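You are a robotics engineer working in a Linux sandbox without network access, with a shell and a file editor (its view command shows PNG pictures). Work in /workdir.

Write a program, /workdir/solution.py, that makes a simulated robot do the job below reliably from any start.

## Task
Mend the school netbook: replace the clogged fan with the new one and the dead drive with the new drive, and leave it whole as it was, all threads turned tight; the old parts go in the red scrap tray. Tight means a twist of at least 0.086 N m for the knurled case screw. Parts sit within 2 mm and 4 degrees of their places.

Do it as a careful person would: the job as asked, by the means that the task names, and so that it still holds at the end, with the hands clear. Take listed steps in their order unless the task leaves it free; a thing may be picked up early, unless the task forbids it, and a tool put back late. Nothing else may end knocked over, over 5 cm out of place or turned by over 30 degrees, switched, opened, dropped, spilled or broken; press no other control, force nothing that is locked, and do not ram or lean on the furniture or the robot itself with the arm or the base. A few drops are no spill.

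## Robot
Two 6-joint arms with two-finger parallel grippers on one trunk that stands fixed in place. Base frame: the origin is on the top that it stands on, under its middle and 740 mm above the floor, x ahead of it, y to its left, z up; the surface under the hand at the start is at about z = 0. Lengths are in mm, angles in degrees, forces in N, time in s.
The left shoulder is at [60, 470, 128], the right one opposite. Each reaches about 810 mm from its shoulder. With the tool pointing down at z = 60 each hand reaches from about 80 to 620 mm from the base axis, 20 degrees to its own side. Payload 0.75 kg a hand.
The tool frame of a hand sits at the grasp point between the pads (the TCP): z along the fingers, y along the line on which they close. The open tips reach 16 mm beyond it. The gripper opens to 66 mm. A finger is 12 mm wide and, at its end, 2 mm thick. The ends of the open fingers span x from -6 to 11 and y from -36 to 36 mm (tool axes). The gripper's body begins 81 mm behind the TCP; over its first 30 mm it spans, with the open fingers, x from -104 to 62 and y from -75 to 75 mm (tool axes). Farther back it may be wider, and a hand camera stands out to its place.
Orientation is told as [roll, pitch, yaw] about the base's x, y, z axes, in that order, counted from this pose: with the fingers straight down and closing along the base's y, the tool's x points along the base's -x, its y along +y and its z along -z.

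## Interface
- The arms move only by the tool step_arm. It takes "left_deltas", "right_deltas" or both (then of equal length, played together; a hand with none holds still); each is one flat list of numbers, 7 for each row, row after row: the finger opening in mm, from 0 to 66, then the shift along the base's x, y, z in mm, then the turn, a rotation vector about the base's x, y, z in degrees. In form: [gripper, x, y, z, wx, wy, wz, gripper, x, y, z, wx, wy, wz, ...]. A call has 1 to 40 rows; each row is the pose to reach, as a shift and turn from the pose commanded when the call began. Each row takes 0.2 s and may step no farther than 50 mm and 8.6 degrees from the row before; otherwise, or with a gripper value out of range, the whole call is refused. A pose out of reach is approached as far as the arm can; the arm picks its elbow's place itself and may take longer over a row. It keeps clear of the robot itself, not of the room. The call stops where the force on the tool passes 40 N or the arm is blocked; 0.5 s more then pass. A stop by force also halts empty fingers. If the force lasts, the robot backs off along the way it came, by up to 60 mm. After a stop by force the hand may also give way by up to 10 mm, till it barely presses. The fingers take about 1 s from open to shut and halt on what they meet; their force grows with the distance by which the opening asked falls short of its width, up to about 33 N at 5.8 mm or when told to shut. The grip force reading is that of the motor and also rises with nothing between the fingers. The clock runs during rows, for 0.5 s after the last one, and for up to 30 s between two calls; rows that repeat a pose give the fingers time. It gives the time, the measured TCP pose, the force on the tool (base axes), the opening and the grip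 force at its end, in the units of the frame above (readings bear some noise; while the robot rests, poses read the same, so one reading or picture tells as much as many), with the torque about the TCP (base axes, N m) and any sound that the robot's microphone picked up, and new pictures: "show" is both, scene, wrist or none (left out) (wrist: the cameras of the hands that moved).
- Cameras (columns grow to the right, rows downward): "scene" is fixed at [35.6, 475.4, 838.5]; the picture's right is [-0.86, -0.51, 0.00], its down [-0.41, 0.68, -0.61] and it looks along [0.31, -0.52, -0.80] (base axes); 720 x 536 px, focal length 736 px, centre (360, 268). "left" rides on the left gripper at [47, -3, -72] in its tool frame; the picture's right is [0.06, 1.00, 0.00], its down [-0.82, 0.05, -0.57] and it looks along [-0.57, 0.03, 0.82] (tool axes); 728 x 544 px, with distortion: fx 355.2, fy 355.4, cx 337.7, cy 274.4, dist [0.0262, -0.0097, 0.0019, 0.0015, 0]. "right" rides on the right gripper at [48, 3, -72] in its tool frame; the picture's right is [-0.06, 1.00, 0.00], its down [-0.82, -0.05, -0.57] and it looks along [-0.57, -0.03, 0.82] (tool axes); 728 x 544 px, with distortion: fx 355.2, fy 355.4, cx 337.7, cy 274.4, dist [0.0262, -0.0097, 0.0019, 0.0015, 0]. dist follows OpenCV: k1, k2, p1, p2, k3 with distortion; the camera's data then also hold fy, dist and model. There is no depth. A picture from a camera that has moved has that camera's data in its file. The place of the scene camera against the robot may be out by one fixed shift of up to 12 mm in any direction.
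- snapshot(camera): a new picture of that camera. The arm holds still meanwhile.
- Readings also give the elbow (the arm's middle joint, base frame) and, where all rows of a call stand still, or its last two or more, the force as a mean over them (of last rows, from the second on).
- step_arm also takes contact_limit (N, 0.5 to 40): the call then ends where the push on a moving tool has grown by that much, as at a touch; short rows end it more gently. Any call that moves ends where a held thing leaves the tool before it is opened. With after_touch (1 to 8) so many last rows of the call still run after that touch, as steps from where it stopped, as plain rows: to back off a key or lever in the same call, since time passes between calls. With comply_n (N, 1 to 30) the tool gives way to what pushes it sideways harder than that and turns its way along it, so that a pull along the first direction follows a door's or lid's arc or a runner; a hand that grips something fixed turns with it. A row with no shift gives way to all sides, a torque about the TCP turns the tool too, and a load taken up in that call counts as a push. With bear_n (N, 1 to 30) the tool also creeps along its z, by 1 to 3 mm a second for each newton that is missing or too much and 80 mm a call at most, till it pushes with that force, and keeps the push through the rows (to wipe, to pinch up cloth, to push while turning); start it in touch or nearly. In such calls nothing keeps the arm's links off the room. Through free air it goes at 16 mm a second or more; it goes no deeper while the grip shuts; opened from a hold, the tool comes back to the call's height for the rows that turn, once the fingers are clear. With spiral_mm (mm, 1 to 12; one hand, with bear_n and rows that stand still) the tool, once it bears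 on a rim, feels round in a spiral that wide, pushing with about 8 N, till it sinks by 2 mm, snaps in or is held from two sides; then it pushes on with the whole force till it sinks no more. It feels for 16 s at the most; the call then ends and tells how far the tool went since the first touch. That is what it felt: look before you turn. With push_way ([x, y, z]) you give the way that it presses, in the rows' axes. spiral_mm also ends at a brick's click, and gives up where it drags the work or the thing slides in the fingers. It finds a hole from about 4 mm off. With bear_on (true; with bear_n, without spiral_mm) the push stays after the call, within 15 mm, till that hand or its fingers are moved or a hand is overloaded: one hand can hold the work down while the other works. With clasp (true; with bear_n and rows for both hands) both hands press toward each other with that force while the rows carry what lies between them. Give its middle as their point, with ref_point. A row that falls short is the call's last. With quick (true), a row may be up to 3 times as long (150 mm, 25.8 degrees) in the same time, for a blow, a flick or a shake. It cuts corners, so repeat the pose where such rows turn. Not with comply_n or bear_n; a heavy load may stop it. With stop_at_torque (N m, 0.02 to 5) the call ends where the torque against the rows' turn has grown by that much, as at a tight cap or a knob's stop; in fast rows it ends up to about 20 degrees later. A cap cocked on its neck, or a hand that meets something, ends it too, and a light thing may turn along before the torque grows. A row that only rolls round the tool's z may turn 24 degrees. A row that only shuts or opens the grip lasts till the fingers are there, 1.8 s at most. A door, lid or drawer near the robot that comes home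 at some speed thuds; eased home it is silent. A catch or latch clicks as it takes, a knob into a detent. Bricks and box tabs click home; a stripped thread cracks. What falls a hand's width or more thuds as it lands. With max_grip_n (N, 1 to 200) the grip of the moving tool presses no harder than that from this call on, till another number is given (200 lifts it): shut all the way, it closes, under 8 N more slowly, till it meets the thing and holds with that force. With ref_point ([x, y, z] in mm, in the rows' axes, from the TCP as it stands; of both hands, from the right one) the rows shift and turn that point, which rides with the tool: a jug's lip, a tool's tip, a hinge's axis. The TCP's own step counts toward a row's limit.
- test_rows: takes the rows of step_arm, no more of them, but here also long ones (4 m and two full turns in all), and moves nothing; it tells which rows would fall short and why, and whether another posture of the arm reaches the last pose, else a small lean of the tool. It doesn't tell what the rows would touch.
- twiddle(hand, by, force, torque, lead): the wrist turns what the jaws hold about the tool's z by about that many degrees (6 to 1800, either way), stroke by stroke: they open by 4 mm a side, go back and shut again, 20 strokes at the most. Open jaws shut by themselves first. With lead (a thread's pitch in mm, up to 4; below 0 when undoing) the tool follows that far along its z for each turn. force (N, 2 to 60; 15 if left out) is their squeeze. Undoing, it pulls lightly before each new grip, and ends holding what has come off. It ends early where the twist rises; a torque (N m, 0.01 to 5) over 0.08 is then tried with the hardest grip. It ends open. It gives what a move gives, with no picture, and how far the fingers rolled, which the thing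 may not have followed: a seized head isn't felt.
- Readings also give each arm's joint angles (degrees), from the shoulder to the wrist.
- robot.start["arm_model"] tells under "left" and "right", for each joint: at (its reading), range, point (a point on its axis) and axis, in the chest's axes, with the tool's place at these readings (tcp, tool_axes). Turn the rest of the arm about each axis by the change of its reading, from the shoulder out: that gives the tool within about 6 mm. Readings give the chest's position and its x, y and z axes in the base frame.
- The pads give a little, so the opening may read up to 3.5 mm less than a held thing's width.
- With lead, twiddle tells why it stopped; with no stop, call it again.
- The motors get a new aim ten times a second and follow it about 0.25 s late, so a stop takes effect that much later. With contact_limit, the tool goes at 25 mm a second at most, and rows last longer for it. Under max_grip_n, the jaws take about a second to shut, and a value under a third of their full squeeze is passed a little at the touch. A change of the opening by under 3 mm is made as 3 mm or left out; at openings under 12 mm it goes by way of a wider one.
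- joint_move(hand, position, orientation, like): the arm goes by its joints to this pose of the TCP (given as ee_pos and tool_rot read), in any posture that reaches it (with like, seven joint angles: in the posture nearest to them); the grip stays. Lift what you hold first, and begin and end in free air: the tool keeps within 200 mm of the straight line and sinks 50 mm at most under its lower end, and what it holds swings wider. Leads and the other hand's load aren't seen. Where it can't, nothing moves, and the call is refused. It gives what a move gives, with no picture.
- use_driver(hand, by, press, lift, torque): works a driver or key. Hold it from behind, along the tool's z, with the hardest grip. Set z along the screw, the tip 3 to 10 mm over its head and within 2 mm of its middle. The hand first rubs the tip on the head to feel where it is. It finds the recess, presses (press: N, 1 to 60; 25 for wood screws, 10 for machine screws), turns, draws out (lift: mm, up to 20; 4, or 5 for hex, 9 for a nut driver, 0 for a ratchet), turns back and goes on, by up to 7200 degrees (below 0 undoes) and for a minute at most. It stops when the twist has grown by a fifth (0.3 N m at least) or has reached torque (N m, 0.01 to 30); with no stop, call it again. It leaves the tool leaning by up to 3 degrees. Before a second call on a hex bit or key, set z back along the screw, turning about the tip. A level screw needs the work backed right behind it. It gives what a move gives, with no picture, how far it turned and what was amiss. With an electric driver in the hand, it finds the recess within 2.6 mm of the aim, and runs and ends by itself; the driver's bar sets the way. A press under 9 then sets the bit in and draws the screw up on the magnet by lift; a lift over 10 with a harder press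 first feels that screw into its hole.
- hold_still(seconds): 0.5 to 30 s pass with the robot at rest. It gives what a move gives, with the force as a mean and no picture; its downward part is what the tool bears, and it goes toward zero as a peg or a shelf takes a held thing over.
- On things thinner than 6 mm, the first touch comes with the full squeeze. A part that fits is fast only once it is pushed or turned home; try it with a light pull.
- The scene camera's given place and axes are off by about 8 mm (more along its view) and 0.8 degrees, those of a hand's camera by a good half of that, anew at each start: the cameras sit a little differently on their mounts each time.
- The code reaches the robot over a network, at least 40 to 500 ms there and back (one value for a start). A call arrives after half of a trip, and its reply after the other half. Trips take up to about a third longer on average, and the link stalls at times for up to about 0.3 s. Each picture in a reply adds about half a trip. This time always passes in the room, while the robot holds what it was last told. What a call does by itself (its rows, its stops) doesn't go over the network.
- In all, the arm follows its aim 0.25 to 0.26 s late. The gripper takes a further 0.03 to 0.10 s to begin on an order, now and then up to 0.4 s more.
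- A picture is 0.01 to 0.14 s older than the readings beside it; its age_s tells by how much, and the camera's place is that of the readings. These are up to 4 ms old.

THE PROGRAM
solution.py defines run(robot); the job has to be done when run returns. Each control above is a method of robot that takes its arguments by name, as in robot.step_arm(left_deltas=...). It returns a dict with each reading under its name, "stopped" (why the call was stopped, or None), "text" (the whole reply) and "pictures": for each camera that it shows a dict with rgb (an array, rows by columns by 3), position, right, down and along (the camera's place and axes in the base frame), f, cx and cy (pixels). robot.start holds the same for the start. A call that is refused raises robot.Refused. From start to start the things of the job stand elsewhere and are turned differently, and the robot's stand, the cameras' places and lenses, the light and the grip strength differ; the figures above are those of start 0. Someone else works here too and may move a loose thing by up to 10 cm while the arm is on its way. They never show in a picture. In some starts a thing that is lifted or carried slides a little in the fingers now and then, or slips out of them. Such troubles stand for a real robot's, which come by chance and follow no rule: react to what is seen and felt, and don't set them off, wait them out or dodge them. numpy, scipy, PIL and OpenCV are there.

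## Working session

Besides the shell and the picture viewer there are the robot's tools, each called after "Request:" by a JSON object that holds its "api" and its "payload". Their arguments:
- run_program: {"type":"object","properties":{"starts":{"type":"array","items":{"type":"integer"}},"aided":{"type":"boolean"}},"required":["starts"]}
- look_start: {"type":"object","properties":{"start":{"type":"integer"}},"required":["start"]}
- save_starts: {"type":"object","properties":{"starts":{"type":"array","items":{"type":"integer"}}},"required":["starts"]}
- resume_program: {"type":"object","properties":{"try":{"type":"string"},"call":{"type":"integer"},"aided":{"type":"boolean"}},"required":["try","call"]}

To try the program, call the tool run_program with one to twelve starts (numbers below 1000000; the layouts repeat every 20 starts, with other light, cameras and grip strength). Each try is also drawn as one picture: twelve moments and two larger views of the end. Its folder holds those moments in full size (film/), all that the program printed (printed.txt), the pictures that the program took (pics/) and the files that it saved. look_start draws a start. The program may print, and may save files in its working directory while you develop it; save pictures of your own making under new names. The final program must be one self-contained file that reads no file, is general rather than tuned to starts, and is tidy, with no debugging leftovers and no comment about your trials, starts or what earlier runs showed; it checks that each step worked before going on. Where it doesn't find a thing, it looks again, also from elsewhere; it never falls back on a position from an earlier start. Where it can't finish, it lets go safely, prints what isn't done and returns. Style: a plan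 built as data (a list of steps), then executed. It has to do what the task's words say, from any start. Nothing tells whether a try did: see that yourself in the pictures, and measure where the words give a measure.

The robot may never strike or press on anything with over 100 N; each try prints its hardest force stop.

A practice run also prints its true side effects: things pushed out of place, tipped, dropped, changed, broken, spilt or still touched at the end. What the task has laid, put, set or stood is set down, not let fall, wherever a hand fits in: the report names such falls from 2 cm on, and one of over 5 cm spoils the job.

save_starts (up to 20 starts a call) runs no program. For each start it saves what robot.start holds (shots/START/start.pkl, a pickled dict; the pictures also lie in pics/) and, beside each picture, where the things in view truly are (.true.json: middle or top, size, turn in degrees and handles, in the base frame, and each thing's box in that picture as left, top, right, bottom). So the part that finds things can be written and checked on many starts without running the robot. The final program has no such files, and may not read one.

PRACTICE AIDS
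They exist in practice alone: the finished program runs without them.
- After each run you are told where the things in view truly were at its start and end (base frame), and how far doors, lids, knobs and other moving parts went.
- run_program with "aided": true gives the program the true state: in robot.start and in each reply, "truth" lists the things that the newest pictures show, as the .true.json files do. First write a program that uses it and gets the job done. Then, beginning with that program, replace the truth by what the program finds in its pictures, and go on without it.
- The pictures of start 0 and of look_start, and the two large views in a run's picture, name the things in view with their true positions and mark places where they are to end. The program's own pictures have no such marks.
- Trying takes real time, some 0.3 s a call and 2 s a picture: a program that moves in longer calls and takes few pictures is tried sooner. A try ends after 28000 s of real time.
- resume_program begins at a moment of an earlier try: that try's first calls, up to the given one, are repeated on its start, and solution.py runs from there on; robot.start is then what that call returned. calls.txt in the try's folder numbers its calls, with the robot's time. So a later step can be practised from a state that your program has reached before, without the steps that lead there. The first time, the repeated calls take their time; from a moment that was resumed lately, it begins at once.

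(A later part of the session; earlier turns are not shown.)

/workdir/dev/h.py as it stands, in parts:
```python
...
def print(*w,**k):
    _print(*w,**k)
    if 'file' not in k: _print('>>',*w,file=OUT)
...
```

```bash
cd /workdir && cat src/60_bench.py src/80_plan.py dev/h.py mk.sh n.sh
```

```text
# ---------------------------------------------------------------- looking

class Bench:
    """The two hands, the things, and the pictures that tie them together."""

    def __init__(self, robot):
        self.robot = robot
        self.hands = {name: Hand(robot, name) for name in ("left", "right")}
        self.things = things()
        self.netbook = self.things["netbook"]
        self.scene_camera = None

    def where(self, site):
        return self.things[site.base].at @ site.place

    def showing(self, group, view, frame):
        """The samples of these things, in the given frame, that nothing hides from the view's camera."""
        eye = view.camera[:3, 3]
        outline = np.vstack([placed(thing.at, thing.seen_from(moved(inv(thing.at), eye))) for thing in group])
        bodies = [(thing.at, body) for thing in self.things.values() for body in thing.bodies]
        bodies += [(hand.at, body) for hand in self.hands.values() if hand is not view.hand for body in GRIPPER_BODIES]
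        hidden = np.any([behind(eye, outline[:, :3], *body) for body in bodies], axis=0)
        return placed(inv(frame), outline[~hidden])

    def with_riders(self, thing):
        return [other for other in self.things.values() if thing in (other, other.holder)]

    def fit_landmarks(self, view, cov):
        """Lays the board and the netbook on a view whose camera has this covariance in the bench frame."""
        netbook = self.showing(self.with_riders(self.netbook), view, np.eye(4))
        netbook[:, 7] += 0.15
        outline = np.vstack([self.showing([self.things["board"]], view, np.eye(4)), netbook])
        return Fit(view, outline, inv(view.camera), cov)

    def find_board(self):
        """Finds the board in a scene picture and tells the arms roughly where it is."""
        view, fits = self.scene(), []
        for guess in candidates(view, view.told, BOARD[BOARD[:, 6] == BLUE], (330, 0, 0), 220, range(-45, 46, 3), 3, 3.0):
            view.camera = inv(guess) @ view.told
            fits.append(self.fit_landmarks(view, spread((8, 8, 10), (0.8, 0.8, 1.5))))
        fit = max(fits, key=lambda each: len(each.agreeing))
        if fit.share < 0.35:
            return False
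        self.scene_camera = inv(fit.at)
        bench = view.told @ fit.at
        for hand in self.hands.values():
            hand.arm.base = inv(flat(*bench[:2, 3], 0, heading(bench)))
        return True

    def scene(self):
        view = View(self.robot.snapshot(camera="scene")["pictures"]["scene"])
        view.hand, view.camera = None, self.scene_camera
        return view

    def view(self, hand):
        """A picture by this hand, from which the hand learns where it truly is."""
        view = View(self.robot.snapshot(camera=hand.name)["pictures"][hand.name])
        view.hidden = finger_mask(view, inv(hand.mount), hand.width)
        view.hand, view.camera = hand, hand.at @ hand.mount
        fit = self.fit_landmarks(view, carried(2 * hand.arm.doubt(hand.angles) + spread(0.3, 0.1), hand.at))
        view.fixed = fit.share > 0.55 and len(fit.agreeing) > 20
        if view.fixed:
            seen = inv(fit.at) @ inv(hand.mount)
            hand.arm.learn(hand.angles, seen, adjoint(seen).T @ fit.information @ adjoint(seen))
            view.camera = hand.at @ hand.mount
        return view

    def fit(self, view, thing, cov):
        """Lays a thing, with what rides on it, on a view; cov is that of its pose in its own frame."""
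        return Fit(view, self.showing(self.with_riders(thing), view, thing.at), inv(view.camera) @ thing.at, cov)

    def sight(self, view, thing, cov, share=0.6):
        """Corrects a thing's place from a view. Tells whether it was seen."""
        fit = self.fit(view, thing, cov)
        seen = fit.share > share and len(fit.agreeing) >= min(24, 0.5 * len(thing.outline))
        if seen:
            thing.put(view.camera @ fit.at, thing.holder)
        return seen

    def ground(self, points, without, margin=0.0):
        """The height of what lies under these points, or within a margin of them, but for one thing."""
        heights = np.zeros(len(points))
        for thing in self.things.values():
            for body in thing.bodies * (thing is not without):
                corners = moved(thing.at, cloud(body, np.inf))
                low, high = corners.min(0), corners.max(0)
                over = np.all((points[:, :2] > low[:2] - margin) & (points[:, :2] < high[:2] + margin), axis=1)
                heights[over] = np.maximum(heights[over], high[2])
        return heights

    def screw_guesses(self, view, screw, centre, radius):
        """The sites of the screws, and the poses on the ground round a centre in which a screw meets the most edges."""
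        grey = cv2.GaussianBlur(view.smooth.mean(-1), (0, 0), 2.0)
        slope = np.dstack(np.gradient(grey)[::-1]) / (grey[..., None] + 25)
        slope /= np.linalg.norm(slope, axis=2, keepdims=True) + 0.02
        tile = np.array(list(itertools.product(range(-14, 15, 2), repeat=2)))
        to_camera, found = inv(view.camera), []
        for offset in itertools.product(range(-radius, radius + 15, 30), repeat=2):
            spots = centre[:2] + offset + tile
            spots = np.c_[spots, self.ground(spots, screw)]
            local = moved(to_camera, spots)
            spots = spots[view.clear(view.project(local)) & (local[:, 2] > 40)]
            scored = []
            for lie in LIES if len(spots) else ():
                at = to_camera @ pose(spots.mean(0)) @ lie
                outline = screw.seen_from(inv(at)[:3, 3])
                pixels = view.project(moved(to_camera, spots[:, None] + moved(lie, outline[:, :3])))
                response = (view.sample(pixels, slope) * across(view, outline, at)[1]).sum(-1) * view.clear(pixels)
                kinds = outline[:, 6]
                score = np.select([kinds == DARK, kinds == LIGHT], [-response, response], np.abs(response) - 0.2).mean(1)
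                scored.append((score.max(), pose(spots[score.argmax()]) @ lie))
            found += sorted(scored, key=lambda each: -each[0])[:3]
        sites = [self.where(site) for name, site in SITES.items() if name.endswith(("hole", "holder"))]
        return sites + [at for _, at in sorted(found, key=lambda each: -each[0])[:12]]

    def recognise(self, view, thing, centre, radius):
        """Looks for a thing anywhere round a centre, however it is turned. Tells whether it was found."""
        others = [other.at[:3, 3] for other in self.things.values()
                  if other is not thing and isinstance(other, Part) and not other.astray]
        if isinstance(thing, Screw):
            guesses = [(at, self.along_sight(view, at, 2) + TOPPLED) for at in self.screw_guesses(view, thing, centre, radius)]
        else:
            guesses = [(at, self.along_sight(view, at, 10) + FALLEN) for level in (6, 20, 42) for at in candidates(
                view, view.camera, thing.outline, (*centre[:2], level), radius, range(0, 360, 5))]
        best, score = None, 0
        for guess, cov in guesses:
            outline = thing.seen_from(moved(inv(guess), view.camera[:3, 3]))
            fit = Fit(view, outline, inv(view.camera) @ guess, cov)
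            at = view.camera @ fit.at
            taken = min(np.linalg.norm(at[:3, 3] - other) for other in others) < 12
            enough = len(fit.agreeing) > max(0.4 * len(outline), 22) and fit.share > 0.7
            if enough and len(fit.agreeing) * fit.share > score and not taken and -6 < at[2, 3] < 75:
                best, score = at, len(fit.agreeing) * fit.share
        if best is not None:
            thing.put(best, None)
        return best is not None

    @staticmethod
    def along_sight(view, at, deviation):
        """Covariance of a pose whose distance from the camera is in doubt."""
        way = np.r_[moved(inv(at), view.camera[:3, 3]), 0, 0, 0]
        return np.outer(way, way) * deviation ** 2 / (way @ way)

    def look(self, hand):
        """A view by this hand, with the netbook's place in its cleats brought up to date."""
        view = self.view(hand)
        fit = self.fit(view, self.netbook, NUDGED)
        if fit.share > 0.6 and len(fit.agreeing) > 60 and hand.load is not self.things["cover"]:
            self.netbook.place = view.camera @ fit.at
        return view


NUDGED = spread((0.6, 0.6, 0.001), (0.001, 0.001, 0.25))
RESTING = spread((2.5, 2.5, 0.6), (0.4, 0.4, 2.5))
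GRIPPED = spread((0.3, 1.0, 0.6), (0.5, 0.3, 0.25))
RISEN = spread((0.3, 0.3, 3.0), 0.3)
STILL = spread(0.1, 0.1)
SLID = spread((0.3, 1.2, 3.0), (4.0, 0.4, 0.25))
FALLEN = spread(2.5, (4, 4, 3))
TOPPLED = spread(1.2, (7, 7, 0.1), pose(HEAD))
LET_GO = spread((2, 2, 1.5), 1.5)


# ---------------------------------------------------------------- the job

def survey(bench):
    """Finds the board, and lets each hand learn from a few pictures where it truly is."""
    if not bench.find_board():
        raise Trouble("the board isn't seen")
    for hand in bench.hands.values():
        fixes = [bench.view(hand).fixed]
        for goal in (tool_pose((-60, 130 * hand.side, 140), 40 * hand.side, 10), tool_pose(REST[hand.name], 0)):
            travel(bench, hand, goal)
            fixes.append(bench.look(hand).fixed)
        if sum(fixes) < 2:
            raise Trouble(f"the {hand.name} hand doesn't see the board")
    bench.things["table"].place = flat(0, bench.hands["right"].arm.shoulder[1])


def check(bench, hand, *parts):
    """Sees that these parts still lie at their sites."""
    for part in parts:
        place = bench.where(part.site)
        travel(bench, hand, next(viewpoints(hand, place[:3, 3])))
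        seen = bench.sight(bench.look(hand), part, LET_GO)
        note("check", hand, part, seen, to_twist(inv(place) @ part.at))
        if not seen or np.linalg.norm((part.at - place)[:2, 3]) > part.site.play + 1:
            raise Trouble(f"the {part.name} isn't at its place")


def put_back(bench, hand):
    if hand.load:
        transfer(bench, hand, hand.load, hand.load.site)


def set_down(bench, hand):
    """Lowers the hand's load until it rests on something, and lets it go."""
    if hand.load:
        hand.drag(shifted(hand.at, z=-hand.load.at[2, 3] - 3), -1, 4)
        hand.relax()
        hand.load.put(hand.load.at, None)
        hand.load = None
        hand.fingers(OPEN)


PLAN = [
    ("find the work", survey),
    ("take the battery out", pull_battery, "right", "left", "battery", "table"),
    ("undo the right screw", undo, "right", "right screw"),
    ("clear the right hand", retire, "right"),
    ("undo the left screw", undo, "left", "left screw"),
    ("stand the left screw in a holder", transfer, "left", "left screw", "far holder"),
    ("stand the right screw in a holder", transfer, "left", "right screw", "near holder"),
    ("clear the left hand", retire, "left"),
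    ("lay the cover aside", transfer, "right", "cover", "board's free corner"),
    ("scrap the clogged fan", scrap, "left", "clogged fan", "tray", "tray's left half"),
    ("clear the left hand", retire, "left"),
    ("fit the new fan", transfer, "right", "new fan", "fan pocket"),
    ("clear the right hand", retire, "right"),
    ("scrap the dead drive", scrap, "left", "dead drive", "tray", "tray's right half"),
    ("clear the left hand", retire, "left"),
    ("fit the new drive", transfer, "right", "new drive", "drive pocket"),
    ("put the cover on", transfer, "right", "cover", "cover recess"),
    ("clear the right hand", retire, "right"),
    ("start the right screw", start_screw, "left", "right screw", "right hole"),
    ("start the left screw", start_screw, "left", "left screw", "left hole"),
    ("tighten the left screw", tighten, "left", "left screw"),
    ("clear the left hand", retire, "left"),
    ("tighten the right screw", tighten, "right", "right screw"),
    ("put the battery in", transfer, "right", "battery", "battery bay"),
    ("check the netbook", check, "right", "battery", "cover"),
    ("clear the right hand", retire, "right"),
    ("check the tray", check, "left", "dead drive", "clogged fan"),
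    ("clear the left hand", retire, "left"),
]
GIVE_UP = [(text.format(name), action, name) for name in ("left", "right") for text, action in (
    ("put back what the {} hand holds", put_back), ("empty the {} hand", set_down), ("clear the {} hand", retire))]
ATTEMPTS = 6


def perform(bench, text, action, *names):
    """One step, tried again where it goes wrong. Tells whether it is done."""
    known = {**bench.hands, **bench.things, **SITES}
    for _ in range(ATTEMPTS):
        try:
            action(bench, *(known[name] for name in names))
            return True
        except Trouble as trouble:
            print(f"{text}: {trouble}")
    return False


def run(robot):
    bench = Bench(robot)
    for number, step in enumerate(PLAN):
        if not perform(bench, *step):
            for other in GIVE_UP:
                perform(bench, *other)
            print("Not done:", "; ".join(text for text, *_ in PLAN[number:]))
            return
    print("The netbook is mended.")


import pickle, time, os, copy, sys
np.set_printoptions(precision=1,suppress=True,linewidth=190,floatmode='fixed')
OUT=open('notes.txt','w',buffering=1)
def say(*w): print(*w,file=OUT)
class Rec:
    def __init__(s,r): s.r=r; s.start=r.start; s.Refused=r.Refused; s.log=[('start',{},r.start)]; s.n0=0; s.last=r.start; s.truth={}; s.grab(r.start)
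    def grab(s,rep):
        if 't' in rep and 'left_ee_pos' in rep: s.last=rep
        s.screws=[t for t in rep.get('truth',[]) if 'screw' in t['name']]
        for t in rep.get('truth',[]):
            if 'centre' in t:
                old=s.truth.get(t['name'])
                if old and t['name'] in('new fan','new drive','red scrap tray') and np.linalg.norm(np.subtract(old['centre'],t['centre']))>6 and BENCH and all(h.load is None or h.load.name!=t['name'] for h in BENCH.hands.values()): say(f'   MOVED [{s.n}]',t['name'],old['centre'],old['yaw'],'->',t['centre'],t['yaw'],t['tilt'])
                s.truth[t['name']]=t
    def __getattr__(s,n):
        def f(**kw):
            rep=getattr(s.r,n)(**kw); s.log.append((n,kw,{a:b for a,b in rep.items() if a!='pictures'})); s.grab(rep); s.pic=rep.get('pictures')
            if rep.get('heard') or rep.get('stopped'): say(f'   !! [{s.n}]',rep.get('heard'),(rep.get('stopped') or '')[:90])
            return rep
        return f
    @property
    def n(s): return s.n0+len(s.log)-1
REC=None; SHOTS=[]; BENCH=None
TN={'cover':'service cover','battery':'long-life battery','netbook':'school netbook','tray':'red scrap tray'}
def truth(p):
    t=REC.truth.get(TN.get(p.name,p.name)); b=REC.truth.get('blue work board')
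    if not b: return ''
    o=np.array([b['centre'][0]+5,b['centre'][1],0])
    if 'screw' in p.name: t=min(REC.screws,key=lambda t:np.linalg.norm(t['centre']-o-p.at[:3,3]),default=None)
    return '' if not t else f"T{(t['centre']-o).astype(int).tolist()}y{t['yaw']+90:.0f}t{t['tilt']}".replace(', ',',')
def note(tag,hand=None,part=None,*rest):
    w=[f'[{REC.n}]',tag]
    if hand: w+=[hand.name[0].upper()+str(hand.width)]
    if part: w+=[part.name,to_twist(part.at),truth(part)]
    say(*w,*rest)
_view=Bench.view
def view(s,hand):
    before=hand.at
    v=_view(s,hand); picture=REC.pic[hand.name]; d=np.linalg.norm(hand.at[:3,3]-before[:3,3])
    if not v.fixed: say(f'   no fix #{len(SHOTS)}')
    elif d>1.5 and len(SHOTS)>5: say(f'   jump #{len(SHOTS)} {d:.1f}')
    p=dict(picture); p['rgb']=cv2.imencode('.jpg',np.asarray(p['rgb']),[1,95])[1]
    SHOTS.append(dict(pic=p,cam=v.camera,h=hand.name,tag=str(REC.n),tool=hand.at,mount=hand.mount,width=hand.width,things={k:t.at for k,t in s.things.items()},holders={k:t.holder and t.holder.name for k,t in s.things.items()},doubt=hand.arm.doubt(hand.angles),hands={k:h.at for k,h in s.hands.items()}))
    return v
Bench.view=view
_drag=Hand.drag; _play=Hand.play
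def drag(s,goal,way,most,*a,**k):
    tr=[]
    def play(c,**o):
        r=_play(s,c,**o); m=s.miss(goal); tr.append(f'{m[2]:.1f}/{s.push(shifted(goal,z=100*way)):.0f}' +(f'({m[0]:.1f},{m[1]:.1f})' if VERB else '')); return r
    s.play=play
    try: return _drag(s,goal,way,most,*a,**k)
    finally: del s.play; say('     drag',*tr)
Hand.drag=drag; VERB=False
def checkpoint(b,name):
    r=b.robot; b.robot=None
    for h in b.hands.values(): h.robot=None; h.reply={k:v for k,v in h.reply.items() if k!='pictures'}
    def plain(o):
        if isinstance(o,(Thing,Hand)): return ('ref',o.name)
        if isinstance(o,Site): return ('site',tuple(o))
        return o
    d=dict(n=REC.n,truth=REC.truth,hands={k:{a:(v.__dict__ if a=='arm' else plain(v)) for a,v in h.__dict__.items()} for k,h in b.hands.items()},
      things={k:{a:plain(v) for a,v in t.__dict__.items() if a not in('looks','bodies','width','grip_height','opening','height')} for k,t in b.things.items()},extra={k:v for k,v in b.__dict__.items() if k not in('robot','hands','things','netbook')})
    os.makedirs('cp',exist_ok=True); pickle.dump(d,open(f'cp/{name}.pkl','wb')); b.robot=r
    for h in b.hands.values(): h.robot=r
def restore(path):
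    d=pickle.load(open(path,'rb')); b=Bench.__new__(Bench); b.robot=REC; REC.n0=d['n']; REC.truth={**d['truth'],**REC.truth}
    b.hands={k:Hand.__new__(Hand) for k in d['hands']}; b.things=things(); b.netbook=b.things['netbook']; b.__dict__.update(d['extra']); known={**b.things,**b.hands}
    def full(v):
        if isinstance(v,tuple) and len(v)==2 and isinstance(v[0],str): return known[v[1]] if v[0]=='ref' else Site(*v[1])
        return v
    for k,v in d['hands'].items():
        h=b.hands[k]; h.__dict__.update({a:full(x) for a,x in v.items()}); h.arm=Arm.__new__(Arm); h.arm.__dict__.update(v['arm']); h.robot=REC; h.reply=REC.start
    for k,v in d['things'].items(): b.things[k].__dict__.update({a:full(x) for a,x in v.items()})
    return b
def begin(robot,path=None):
    global REC,BENCH
    REC=Rec(robot); BENCH=restore('/workdir/runs/'+path) if path else Bench(REC); return BENCH
def end():
    pickle.dump(SHOTS,open('shots.pkl','wb')); pickle.dump([(n,k,{a:b for a,b in r.items() if a!='pictures'}) for n,k,r in REC.log],open('log.pkl','wb'))
_perform=perform; _print=print
def print(*w,**k):
    _print(*w,**k)
    if 'file' not in k: _print('>>',*w,file=OUT)
STEP=[0]
def perform(b,*step):
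    checkpoint(b,STEP[0]); say(f'== {STEP[0]} {step[0]} call {REC.n} t={REC.last["t"]}'); STEP[0]+=1
    return _perform(b,*step)
_run=run; _Bench=Bench; RESUME=None
def run(robot):
    global Bench,PLAN
    b=begin(robot,RESUME and f'{RESUME[0]}/cp/{RESUME[1]}.pkl')
    if RESUME: STEP[0]=RESUME[1]; PLAN=PLAN[RESUME[1]:RESUME[2] if len(RESUME)>2 else None]
    class Bench(_Bench):
        def __new__(c,r): return b
    try: _run(REC)
    finally: end()
#!/bin/bash
cd /workdir; cat src/*.py dev/h.py $1 > solution.py; python3 -c "import ast;ast.parse(open('solution.py').read())"
#!/bin/bash
# n.sh RUN [pattern-to-keep]
cut -c1-175 /workdir/runs/$1/notes.txt | grep -v "on screw" | sed 's/  */ /g; s/\[ /[/g' | grep -E "${2:-.}"
```

```bash
cd /workdir && cat src/70_handling.py
```

```text
# ---------------------------------------------------------------- handling

HIGH, CLEAR = 87.0, 13.0
REST = {"left": (-40, 290, 150), "right": (-40, -290, 150)}


def tool_pose(tips, yaw, lean=0.0, point=FINGERTIPS):
    """The pose with the fingertips here, turned by yaw, and leaning about the line on which they close."""
    return pose(tips, turn((0, 0, yaw)) @ DOWN @ turn((0, lean, 0))) @ pose(-np.array(point))


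def comfortable(hand, goal):
    angles = hand.arm.posture(goal)
    return (angles is not None and angles[2] > 42 and abs(angles[5]) < 166
            and hand.arm.posture(shifted(goal, z=60)) is not None)


def grip_for(hand, part, *places):
    """The tool's pose in the part's frame, with the least lean that suits all of these places."""
    for yaw in (90, -90):
        for lean in range(0, 34, 3):
            grip = tool_pose((0, 0, part.grip_height), yaw * hand.side, np.sign(yaw) * lean)
            if all(comfortable(hand, place @ grip) for place in places):
                return grip
    raise Trouble(f"the {part.name} is out of the {hand.name} hand's reach")


def extents(at, bodies):
    """The lowest and the highest corners of upright boxes round these bodies."""
    corners = np.array([moved(at, list(itertools.product(*np.reshape(body, (3, 2))))) for body in bodies])
    return corners.min(1), corners.max(1)


def headroom(bench, hand, at):
    """How far the hand has to rise from this pose to pass over what lies there. A load is kept low."""
    if not hand.load:
        return HIGH - moved(at, FINGERTIPS)[2]
    fingers = (-12, 12, -hand.width / 2 - 10, hand.width / 2 + 10, TIP - 1, TIP)
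    low, high = np.hstack([extents(at @ hand.load.place, hand.load.bodies), extents(at, [fingers])])
    rise = FITTINGS_TOP - low[:, 2].min()
    for thing in bench.things.values():
        if thing.bodies and thing is not hand.load:
            for start, end in zip(*extents(thing.at, thing.bodies)):
                over = np.all((low[:, :2] < end[:2] + 12) & (high[:, :2] > start[:2] - 12), axis=1)
                rise = (end[2] - low[over, 2]).max(initial=rise)
    return rise + CLEAR


def travel(bench, hand, goal):
    """Up, across and down, with the fingertips and their load clear of all that lies on the bench."""
    pace, stations = 15 if hand.load else 30, []
    if np.linalg.norm(hand.miss(goal)[:2]) > 8:
        stations = np.array([hand.at, *hand.path(hand.at, hand.angles, goal, 0.68 * pace)])
        heights = stations[:, 2, 3] + [max(0, headroom(bench, hand, at)) for at in stations]
        apart = np.linalg.norm(stations[:, None, :2, 3] - stations[None, :, :2, 3], axis=2)
        stations[:, 2, 3] = (heights - apart).max(1)
    if hand.move(*stations, goal, pace=pace, rest=2):
        raise Trouble(f"the {hand.name} hand met something on its way")


def retire(bench, hand):
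    travel(bench, hand, tool_pose(REST[hand.name], 0))


def viewpoints(hand, centre):
    """Poses from which the hand's camera looks down round a centre."""
    for yaw in (90 * hand.side, 0, -60 * hand.side):
        for lean in (0, 10, 20, 30):
            goal = tool_pose((*centre[:2], 130), yaw, lean if yaw * hand.side > 0 else -lean)
            if comfortable(hand, goal):
                yield goal
                break


def find(bench, hand, thing):
    """Searches for a thing that isn't where it should be: close by, in the scene picture, then all round."""
    last, thing.astray = thing.at[:3, 3], True
    if not hand.load:
        hand.fingers(OPEN)

    def found_round(centre):
        for goal in viewpoints(hand, centre):
            travel(bench, hand, goal)
            if bench.recognise(bench.view(hand), thing, centre, 115):
                note("found", hand, thing)
                return True
        return False
    if found_round(last):
        return
    retire(bench, hand)
    if bench.recognise(bench.scene(), thing, last, 220) and found_round(thing.at[:3, 3]):
        return
    if not any(found_round(last + (x, y, 0)) for x, y in ((-90, 0), (0, -90), (0, 90), (90, 0))):
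        thing.put(flat(*last), None)
        raise Trouble(f"the {thing.name} isn't found")


def spot(bench, hand, part):
    if not bench.sight(bench.look(hand), part, FALLEN if part.astray else RESTING):
        part.astray = True
        raise Trouble(f"the {part.name} isn't where it was")


def take(bench, hand, part, site):
    """Grips a part in a way that also suits the site that it is meant for."""
    if part.astray:
        find(bench, hand, part)
    if "screw" in part.name:
        part.put(flat(*part.at[:3, 3]), part.holder)
    grip = grip_for(hand, part, part.at, bench.where(site))
    above = part.height + 4 - part.grip_height
    hand.fingers(part.opening)
    travel(bench, hand, shifted(part.at @ grip, z=above + 30))
    spot(bench, hand, part)
    hand.move(shifted(part.at @ grip, z=above + 2), pace=6)
    spot(bench, hand, part)
    hand.settle(shifted(part.at @ grip, z=above), aside=1, height=2)
    hand.move(part.at @ grip, pace=4)
    spot(bench, hand, part)
    hand.settle(part.at @ grip, height=0.9)
    hand.relax()
    miss = hand.miss(part.at @ grip)
    if np.abs(miss).max() > 2.5:
        raise Trouble(f"the fingers don't get round the {part.name}")
    hand.fingers(0)
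    if abs(hand.width - part.width + 0.5) > 2.5:
        hand.fingers(part.opening)
        raise Trouble(f"the {part.name} isn't between the fingers")
    askew = to_twist(grip @ inv(hand.at) @ part.at)
    part.place = inv(grip) @ from_twist(askew * (0, 1, 1, 1, 0, 0))
    part.holder, hand.load, part.astray = hand, part, False
    note("gripped", hand, part, miss, askew)


def lift_out(bench, hand, part):
    """Draws the gripped part straight up, out of its site."""
    if "screw" in part.name:
        hand.move(part.at @ flat(0, 0, 0, 15) @ inv(part.place))
    begin = hand.at
    goal = shifted(begin, z=max(part.site.depth + 3, 9))
    free = hand.drag(goal, 1, part.site.pull)
    note("lifted", hand, part, free, hand.miss(goal))
    if not free:
        hand.move(begin, pace=3)
        let_go(bench, hand, part, part.site)
        raise Trouble(f"the {part.name} doesn't come out")
    inspect(bench, hand, part, GRIPPED)


def inspect(bench, hand, part, cov=STILL):
    """Sees how the part lies in the fingers: as it did, within this spread, or has it slid?"""
    view, before = bench.look(hand), part.place
    kept, slid = (bench.fit(view, part, carried(each, flat(0, 0, part.grip_height))) for each in (cov, SLID))
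    fit = slid if len(slid.agreeing) > 1.15 * len(kept.agreeing) + 2 else kept
    if fit.share > 0.55:
        part.place = hand.mount @ fit.at
    note("in hand", hand, part, len(kept.agreeing), len(slid.agreeing), fit.shown, to_twist(inv(before) @ part.place))
    return view


def fetch(bench, hand, part, site):
    if hand.load is not part:
        take(bench, hand, part, site)
        lift_out(bench, hand, part)


def bring(bench, hand, part, site):
    """Carries the part to just over a site."""
    travel(bench, hand, shifted(bench.where(site), z=site.depth + 14) @ inv(part.place))
    inspect(bench, hand, part)


def sink(hand, part, place, site):
    """Lowers the part straight on to a place. Tells by how much it stays above it."""
    goal, origin, snug = place @ inv(part.place), part.place[:3, 3], site.depth > 0
    hand.move(shifted(goal, z=site.depth + 5), pace=5)
    hand.settle(shifted(goal, z=site.depth + 3), origin, *((0.5, 1.2, 0.7, 0.5) if snug else (2, 2, 1, 2)))
    hand.drag(shifted(goal, z=-1.5), -1, site.push, 2.5, origin)
    note("down", hand, part, hand.miss(goal, origin))
    return -hand.miss(goal, origin)[2]


def let_go(bench, hand, part, site):
    """Opens the fingers, rises, and sees where the part has come to lie."""
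    hand.relax()
    part.put(part.at, bench.netbook if site.base == "netbook" else None)
    part.site, hand.load = site, None
    hand.fingers(part.opening)
    hand.move(shifted(hand.at, z=part.height + 14), pace=5)
    part.put(bench.where(site), part.holder)
    seen = bench.sight(bench.look(hand), part, LET_GO)
    off = to_twist(inv(bench.where(site)) @ part.at)
    note("let go", hand, part, seen, off)
    if not seen or np.hypot(*off[:2]) > site.play or off[2] > 2.5 or np.linalg.norm(off[3:5]) > 3:
        part.astray = True
        raise Trouble(f"the {part.name} doesn't lie as it should")


def transfer(bench, hand, part, site):
    """Takes a part to a site."""
    fetch(bench, hand, part, site)
    bring(bench, hand, part, site)
    if sink(hand, part, bench.where(site), site) > (1.8 if site.depth else 3):
        hand.relax()
        raise Trouble(f"the {part.name} doesn't go down")
    let_go(bench, hand, part, site)


def start_screw(bench, hand, screw, site):
    """Stands a screw in its hole. A touch on the cover beside the hole tells how deep it goes in."""
    fetch(bench, hand, screw, site)
    bring(bench, hand, screw, site)
    beside = Site(site.base, shifted(site.place, 8, 0, site.depth), 0, 10, 3, 0)
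    above = sink(hand, screw, bench.where(beside), beside)
    screw.put(shifted(screw.at, z=-above), hand)
    hand.move(shifted(hand.at, z=6), pace=3)
    inspect(bench, hand, screw)
    if sink(hand, screw, bench.where(site), site) > 1.4:
        hand.relax()
        raise Trouble(f"the {screw.name} misses its hole")
    let_go(bench, hand, screw, site)


def hold_down(bench, hand):
    """Leans the shut fingers on the cover, so that the netbook stays down while the battery is pulled."""
    place = bench.netbook.at @ tool_pose((22, 85 * hand.side, 50), 90 * hand.side, 24)
    hand.fingers(0)
    travel(bench, hand, shifted(place, y=20 * hand.side, z=45))
    bench.look(hand)
    hand.move(shifted(place, z=8), pace=8)
    hand.settle(shifted(place, z=5), aside=1.5, height=2, lean=2, twist=3)
    hand.drag(shifted(place, z=-2), -1, 3)
    if hand.exert(np.array([0, 0, -18])) or np.abs(hand.miss(place)[:3]).max() > 6:
        raise Trouble("the netbook isn't held down")
    note("holding", hand, None, hand.miss(place))


def pull_battery(bench, hand, helper, battery, site):
    """Pulls the battery out of its catch while the helper holds the netbook down, and lays it aside."""
    if hand.load is not battery and np.linalg.norm((battery.at - bench.where(SITES["battery bay"]))[:2, 3]) < 8:
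        try:
            hold_down(bench, helper)
            fetch(bench, hand, battery, site)
        finally:
            helper.relax()
            helper.move(shifted(helper.at, z=15), shifted(helper.at, y=60 * helper.side, z=50), pace=12)
            retire(bench, helper)
    transfer(bench, hand, battery, site)


def find_tray(bench, hand, tray):
    if tray.astray or not bench.sight(bench.look(hand), tray, RESTING):
        find(bench, hand, tray)
        tray.put(flat(*tray.at[:2, 3], max(tray.at[2, 3], 0), wrap(heading(tray.at), 180)), None)
        tray.astray = False


def scrap(bench, hand, part, tray, site):
    """Lays an old part in the tray. If the tray is gone meanwhile, the part is put back for the search."""
    if not hand.load:
        retire(bench, hand)
        find_tray(bench, hand, tray)
    fetch(bench, hand, part, site)
    travel(bench, hand, tray.at @ flat(0, -55, 35) @ inv(part.place))
    if not bench.sight(inspect(bench, hand, part), tray, RESTING):
        transfer(bench, hand, part, part.site)
        raise Trouble("the tray has been moved")
    note("tray", hand, tray)
    transfer(bench, hand, part, site)


# ---------------------------------------------------------------- the screws

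SWING = 160.0
PROOF = 0.1
ON_AXIS = (0, 0, TIP)


def over_screw(hand, screw, wrist):
    """The upright pose on a screw's head with the wrist at this angle."""
    goal = tool_pose(moved(screw.at, (0, 0, screw.grip_height)), 0, 0, ON_AXIS)
    return goal @ flat(0, 0, 0, wrist - hand.arm.spin * hand.arm.posture(goal)[5])


def centre_on(bench, hand, screw, wrist, aside=0.9):
    """Brings the open fingers round a screw's head."""
    if abs(hand.wrist - wrist) > 6:
        hand.roll(wrist - hand.wrist)
    bench.look(hand)
    goal = over_screw(hand, screw, wrist)
    miss = hand.miss(goal, ON_AXIS)
    if np.hypot(*miss[:2]) > aside or abs(miss[2]) > 1.3 or np.hypot(*miss[3:5]) > 1:
        hand.settle(goal, ON_AXIS, height=1, lean=0.8, twist=5)
        hand.relax()
    note("on screw", hand, screw, miss)
    if np.abs(hand.miss(goal, ON_AXIS)[:3]).max() > 2.5:
        raise Trouble(f"the fingers don't get round the {screw.name}")


def reach_screw(bench, hand, screw, wrist):
    hand.fingers(screw.opening)
    travel(bench, hand, shifted(over_screw(hand, screw, wrist), z=40))
    for height in (14, 0):
        view = bench.look(hand)
        if bench.fit(view, screw, RESTING).share < 0.5:
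            raise Trouble(f"the {screw.name} isn't seen")
        hand.move(shifted(over_screw(hand, screw, wrist), z=height), pace=6)


def set_rise(screw, rise):
    """Notes how far the screw stands out of its thread."""
    screw.place = shifted(screw.site.place, z=np.clip(rise, 0, THREAD) - THREAD)


def rise_of(screw):
    return screw.place[2, 3] - screw.site.place[2, 3] + THREAD


def seen_rise(bench, hand, screw):
    """Draws the fingers off a screw and sees how far it stands out of its thread."""
    hand.move(shifted(hand.at, z=22), pace=6)
    view = bench.look(hand)
    fit = bench.fit(view, screw, RISEN)
    if fit.share < 0.5:
        raise Trouble(f"the {screw.name} isn't seen")
    rise = rise_of(screw) + (inv(screw.at) @ view.camera @ fit.at)[2, 3]
    note("rise", hand, screw, round(rise, 1), round(fit.share, 2))
    return rise


def undo(bench, hand, screw):
    """Turns a screw out of its thread, and a turn more."""
    rise, lead = rise_of(screw), 2 * SWING / 360 * PITCH
    reach_screw(bench, hand, screw, SWING)
    while rise < THREAD + 0.7:
        centre_on(bench, hand, screw, SWING)
        if hand.roll(-2 * SWING, -lead * (rise < THREAD - lead), regrip=screw.opening):
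            hand.fingers(screw.opening)
            raise Trouble(f"the fingers came off the {screw.name}")
        rise += lead
        set_rise(screw, rise)
    rise = seen_rise(bench, hand, screw)
    if rise < THREAD - 1.6:
        set_rise(screw, rise - 1)
        raise Trouble(f"the {screw.name} is still in its thread")


def resists(bench, hand, screw, by, torque, **options):
    """A clockwise stroke with a fresh grip. Tells whether it met this torque."""
    centre_on(bench, hand, screw, -SWING)
    stopped = hand.roll(by, min(by / 360 * PITCH, rise_of(screw)), regrip=screw.opening, stop_at_torque=torque, **options)
    set_rise(screw, rise_of(screw) - (hand.wrist + SWING if stopped else by) / 360 * PITCH)
    note("stroke", hand, screw, torque, round(hand.wrist + SWING), bool(stopped))
    if stopped:
        hand.fingers(screw.opening)
    return "torque" in (stopped or "")


def tighten(bench, hand, screw):
    """Runs a screw home, gives it a slow last twist, and proves that it holds more than the torque asked."""
    set_rise(screw, rise_of(screw))
    reach_screw(bench, hand, screw, -SWING)
    if not any(resists(bench, hand, screw, 2 * SWING, PROOF) and rise_of(screw) < 1 for _ in range(12)):
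        raise Trouble(f"the {screw.name} doesn't run home")
    set_rise(screw, 0)
    resists(bench, hand, screw, 20, 2 * PROOF, pace=2.5)
    if not any(resists(bench, hand, screw, 30, PROOF, pace=11) for _ in range(3)):
        raise Trouble(f"the {screw.name} isn't tight")
    rise = seen_rise(bench, hand, screw)
    if rise > 2:
        set_rise(screw, rise)
        raise Trouble(f"the {screw.name} isn't down")
```

```bash
cd /workdir && cat dev/lib.py dev/ed.py && sed -n 1,60p dev/t7.py && python3 - <<'E'
import pickle
s=pickle.load(open('shots/0/start.pkl','rb'))
for h in('left','right'): print(s['arm_model'][h]['range'], s['arm_model'][h]['at'])
E
ls runs | tail -12; ./n.sh 026_start1 '^==' | cut -c1-70
```

```text
import glob, json, pickle, sys, os
from PIL import Image
def _load(names):
    for f in sorted(glob.glob('/workdir/src/*.py')):
        if any(os.path.basename(f).startswith(n) for n in names): exec(compile(open(f).read(),f,'exec'),globals())
_load(os.environ.get('PARTS','10,20,30').split(','))
def loadpic(path):
    d=json.load(open(path[:-4]+'.json')); d['rgb']=np.array(Image.open(path).convert('RGB')); return d
def overlay(view,items,scale=2):
    im=cv2.resize(view.rgb,None,fx=scale,fy=scale,interpolation=cv2.INTER_CUBIC).copy()
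    for outline,at,good in items:
        loc=moved(at,outline[:,:3]); px=(view.project(loc)+0.5)*scale-0.5
        g=np.zeros(len(outline),bool)
        if good is not None: g[good]=True
        for p,ok,z in zip(px,g,loc[:,2]):
            if z>10: cv2.circle(im,(int(round(p[0]*16)),int(round(p[1]*16))),20,(0,255,0) if ok else (255,0,255),-1,cv2.LINE_AA,4)
    return im
def grid(ims,out,cols=2):
    h=max(i.shape[0] for i in ims);w=max(i.shape[1] for i in ims)
    W=np.zeros((h*((len(ims)+cols-1)//cols),w*cols,3),np.uint8)
    for k,im in enumerate(ims): W[(k//cols)*h:(k//cols)*h+im.shape[0],(k%cols)*w:(k%cols)*w+im.shape[1]]=im
    Image.fromarray(W).save(out)
def darkmask(view):
    g=cv2.GaussianBlur(view.rgb.max(-1),(0,0),1.5); m=(g<62).astype(np.uint8)
    m=cv2.morphologyEx(m,cv2.MORPH_OPEN,np.ones((5,5),np.uint8))
    n,lab=cv2.connectedComponents(m); keep=set(lab[-2,:])|set(lab[280:,1])|set(lab[280:,-2]); keep.discard(0)
    return cv2.dilate(np.isin(lab,list(keep)).astype(np.uint8),np.ones((7,7),np.uint8))
def ortho(view,cam,x0,x1,y0,y1,z,res=0.25,step=10):
    xs=np.arange(x1,x0,-res); ys=np.arange(y1,y0,-res)
    sm=view.smooth; view.smooth=view.rgb.astype(np.float32)
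    im,ok=view.plan(cam,xs,ys,z); view.smooth=sm
    return np.clip(im,0,255).astype(np.uint8),ok
def ticks(im,x0,x1,y0,y1,res,step=10):
    im=np.ascontiguousarray(im)
    for x in np.arange(np.ceil(x0/step)*step,x1,step):
        r=int(round((x1-x)/res)); cv2.putText(im,f'{x:.0f}',(8,r+4),0,0.38,(255,255,0),1)
        for y in np.arange(np.ceil(y0/step)*step,y1,step):
            c=int(round((y1-y)/res)); cv2.drawMarker(im,(c,r),(255,0,255),cv2.MARKER_CROSS,5)
    for y in np.arange(np.ceil(y0/step)*step,y1,step):
        c=int(round((y1-y)/res)); cv2.putText(im,f'{y:.0f}',(c-12,12),0,0.38,(255,255,0),1)
    return im
np.set_printoptions(precision=2,suppress=True,linewidth=170)
def shot(s):
    p=dict(s['pic'])
    if p['rgb'].ndim<3: p['rgb']=cv2.imdecode(p['rgb'],1)
    return p
def offline(s):
    """bench and view as they were at a saved shot"""
    b=Bench.__new__(Bench); b.things=things(); b.netbook=b.things['netbook']
    class H: pass
    b.hands={}
    for k,at in s['hands'].items(): h=H(); h.at=at; h.name=k; h.load=None; b.hands[k]=h
    b.netbook.place=s['things']['netbook']
    for k,t in b.things.items():
        if k in s['things'] and k!='netbook': t.put(s['things'][k],{**b.things,**b.hands}.get(s['holders'][k]))
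    v=View(shot(s)); v.hidden=finger_mask(v,inv(s['mount']),s['width']); v.hand=b.hands[s['h']]; v.camera=s['cam']
    return b,v
def sub(p,a,b):
    p='/workdir/src/'+p; s=open(p).read(); assert s.count(a)==1,(p,a,s.count(a)); open(p,'w').write(s.replace(a,b))
def between(p,a,b,new):
    p='/workdir/src/'+p; s=open(p).read(); i=s.index(a); j=s.index(b,i) if b else len(s); open(p,'w').write(s[:i]+new+s[j:])
import os,time; os.environ['PARTS']='10,20,30,40,50,60'
from lib import *
def crop(im,u,k,n=240): return cv2.warpAffine(im,np.array([[n/2/k,0,n/2-u[0]*n/2/k],[0,n/2/k,n/2-u[1]*n/2/k]]),(n,n),flags=cv2.INTER_AREA)[::-1,::-1]
def show(b,v,t):
    o=t.seen_from(moved(inv(t.at),v.camera[:3,3])); f=Fit(v,o,inv(v.camera)@t.at,TOPPLED)
    l=moved(f.at,HEAD); return crop(overlay(v,[(o,f.at,f.agreeing)],3),v.project(l)*3+1,3*20*355/l[2]),f
if __name__=='__main__':
  S=pickle.load(open('runs/026_start9/shots.pkl','rb')); ims=[]
  for i in range(44,54):
    b,v=offline(S[i]); t=b.things['right screw']; t0=time.time()
    ok=b.recognise(v,t,np.array([-68,-103,47.]),115)
    if ok: im,f=show(b,v,t); ims.append(im); print(i,moved(t.at,HEAD).round(1),t.at[:3,2].round(2),len(f.agreeing),f.shown,round(time.time()-t0,1))
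    else: print(i,'-')
  grid(ims,'v/a.png',5)
[[-175.0, 175.0], [-104.0, 70.0], [0.0, 0.0], [2.0, 178.0], [-175.0, 175.0], [-105.0, 126.0], [-175.0, 175.0]] [51.96, 16.91, 0.01, 66.85, 0.09, 97.51, 51.6]
[[-175.0, 175.0], [-104.0, 70.0], [0.0, 0.0], [2.0, 178.0], [-175.0, 175.0], [-105.0, 126.0], [-175.0, 175.0]] [50.51, 8.03, 0.0, 79.21, -0.08, 93.94, 50.16]
023_start4
023_start5
024_start0
025_start0
026_start1
026_start10
026_start11
026_start3
026_start4
026_start6
026_start7
026_start9
== 0 find the work call 0 t=0.0
== 1 take the battery out call 11 t=14.9
== 2 undo the right screw call 64 t=91.7
== 3 clear the right hand call 117 t=199.3
== 4 undo the left screw call 118 t=204.3
== 5 stand the left screw in a holder call 191 t=338.0
== 6 stand the right screw in a holder call 227 t=388.2
== 7 clear the left hand call 268 t=441.2
== 8 lay the cover aside call 269 t=445.7
== 9 scrap the clogged fan call 298 t=485.1
== 10 clear the left hand call 331 t=527.7
== 11 fit the new fan call 332 t=532.5
== 12 clear the right hand call 378 t=587.4
== 13 scrap the dead drive call 379 t=592.9
== 14 clear the left hand call 409 t=632.9
== 15 fit the new drive call 410 t=637.6
== 16 put the cover on call 442 t=679.1
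== 17 clear the right hand call 484 t=732.5
== 18 start the right screw call 485 t=737.3
== 19 start the left screw call 535 t=799.5
== 20 tighten the left screw call 582 t=855.9
== 21 clear the left hand call 645 t=986.8
== 22 tighten the right screw call 646 t=991.2
== 23 put the battery in call 696 t=1115.8
== 24 check the netbook call 760 t=1200.2
== 25 clear the right hand call 764 t=1204.8
== 26 check the tray call 765 t=1209.7
== 27 clear the left hand call 769 t=1216.6
```

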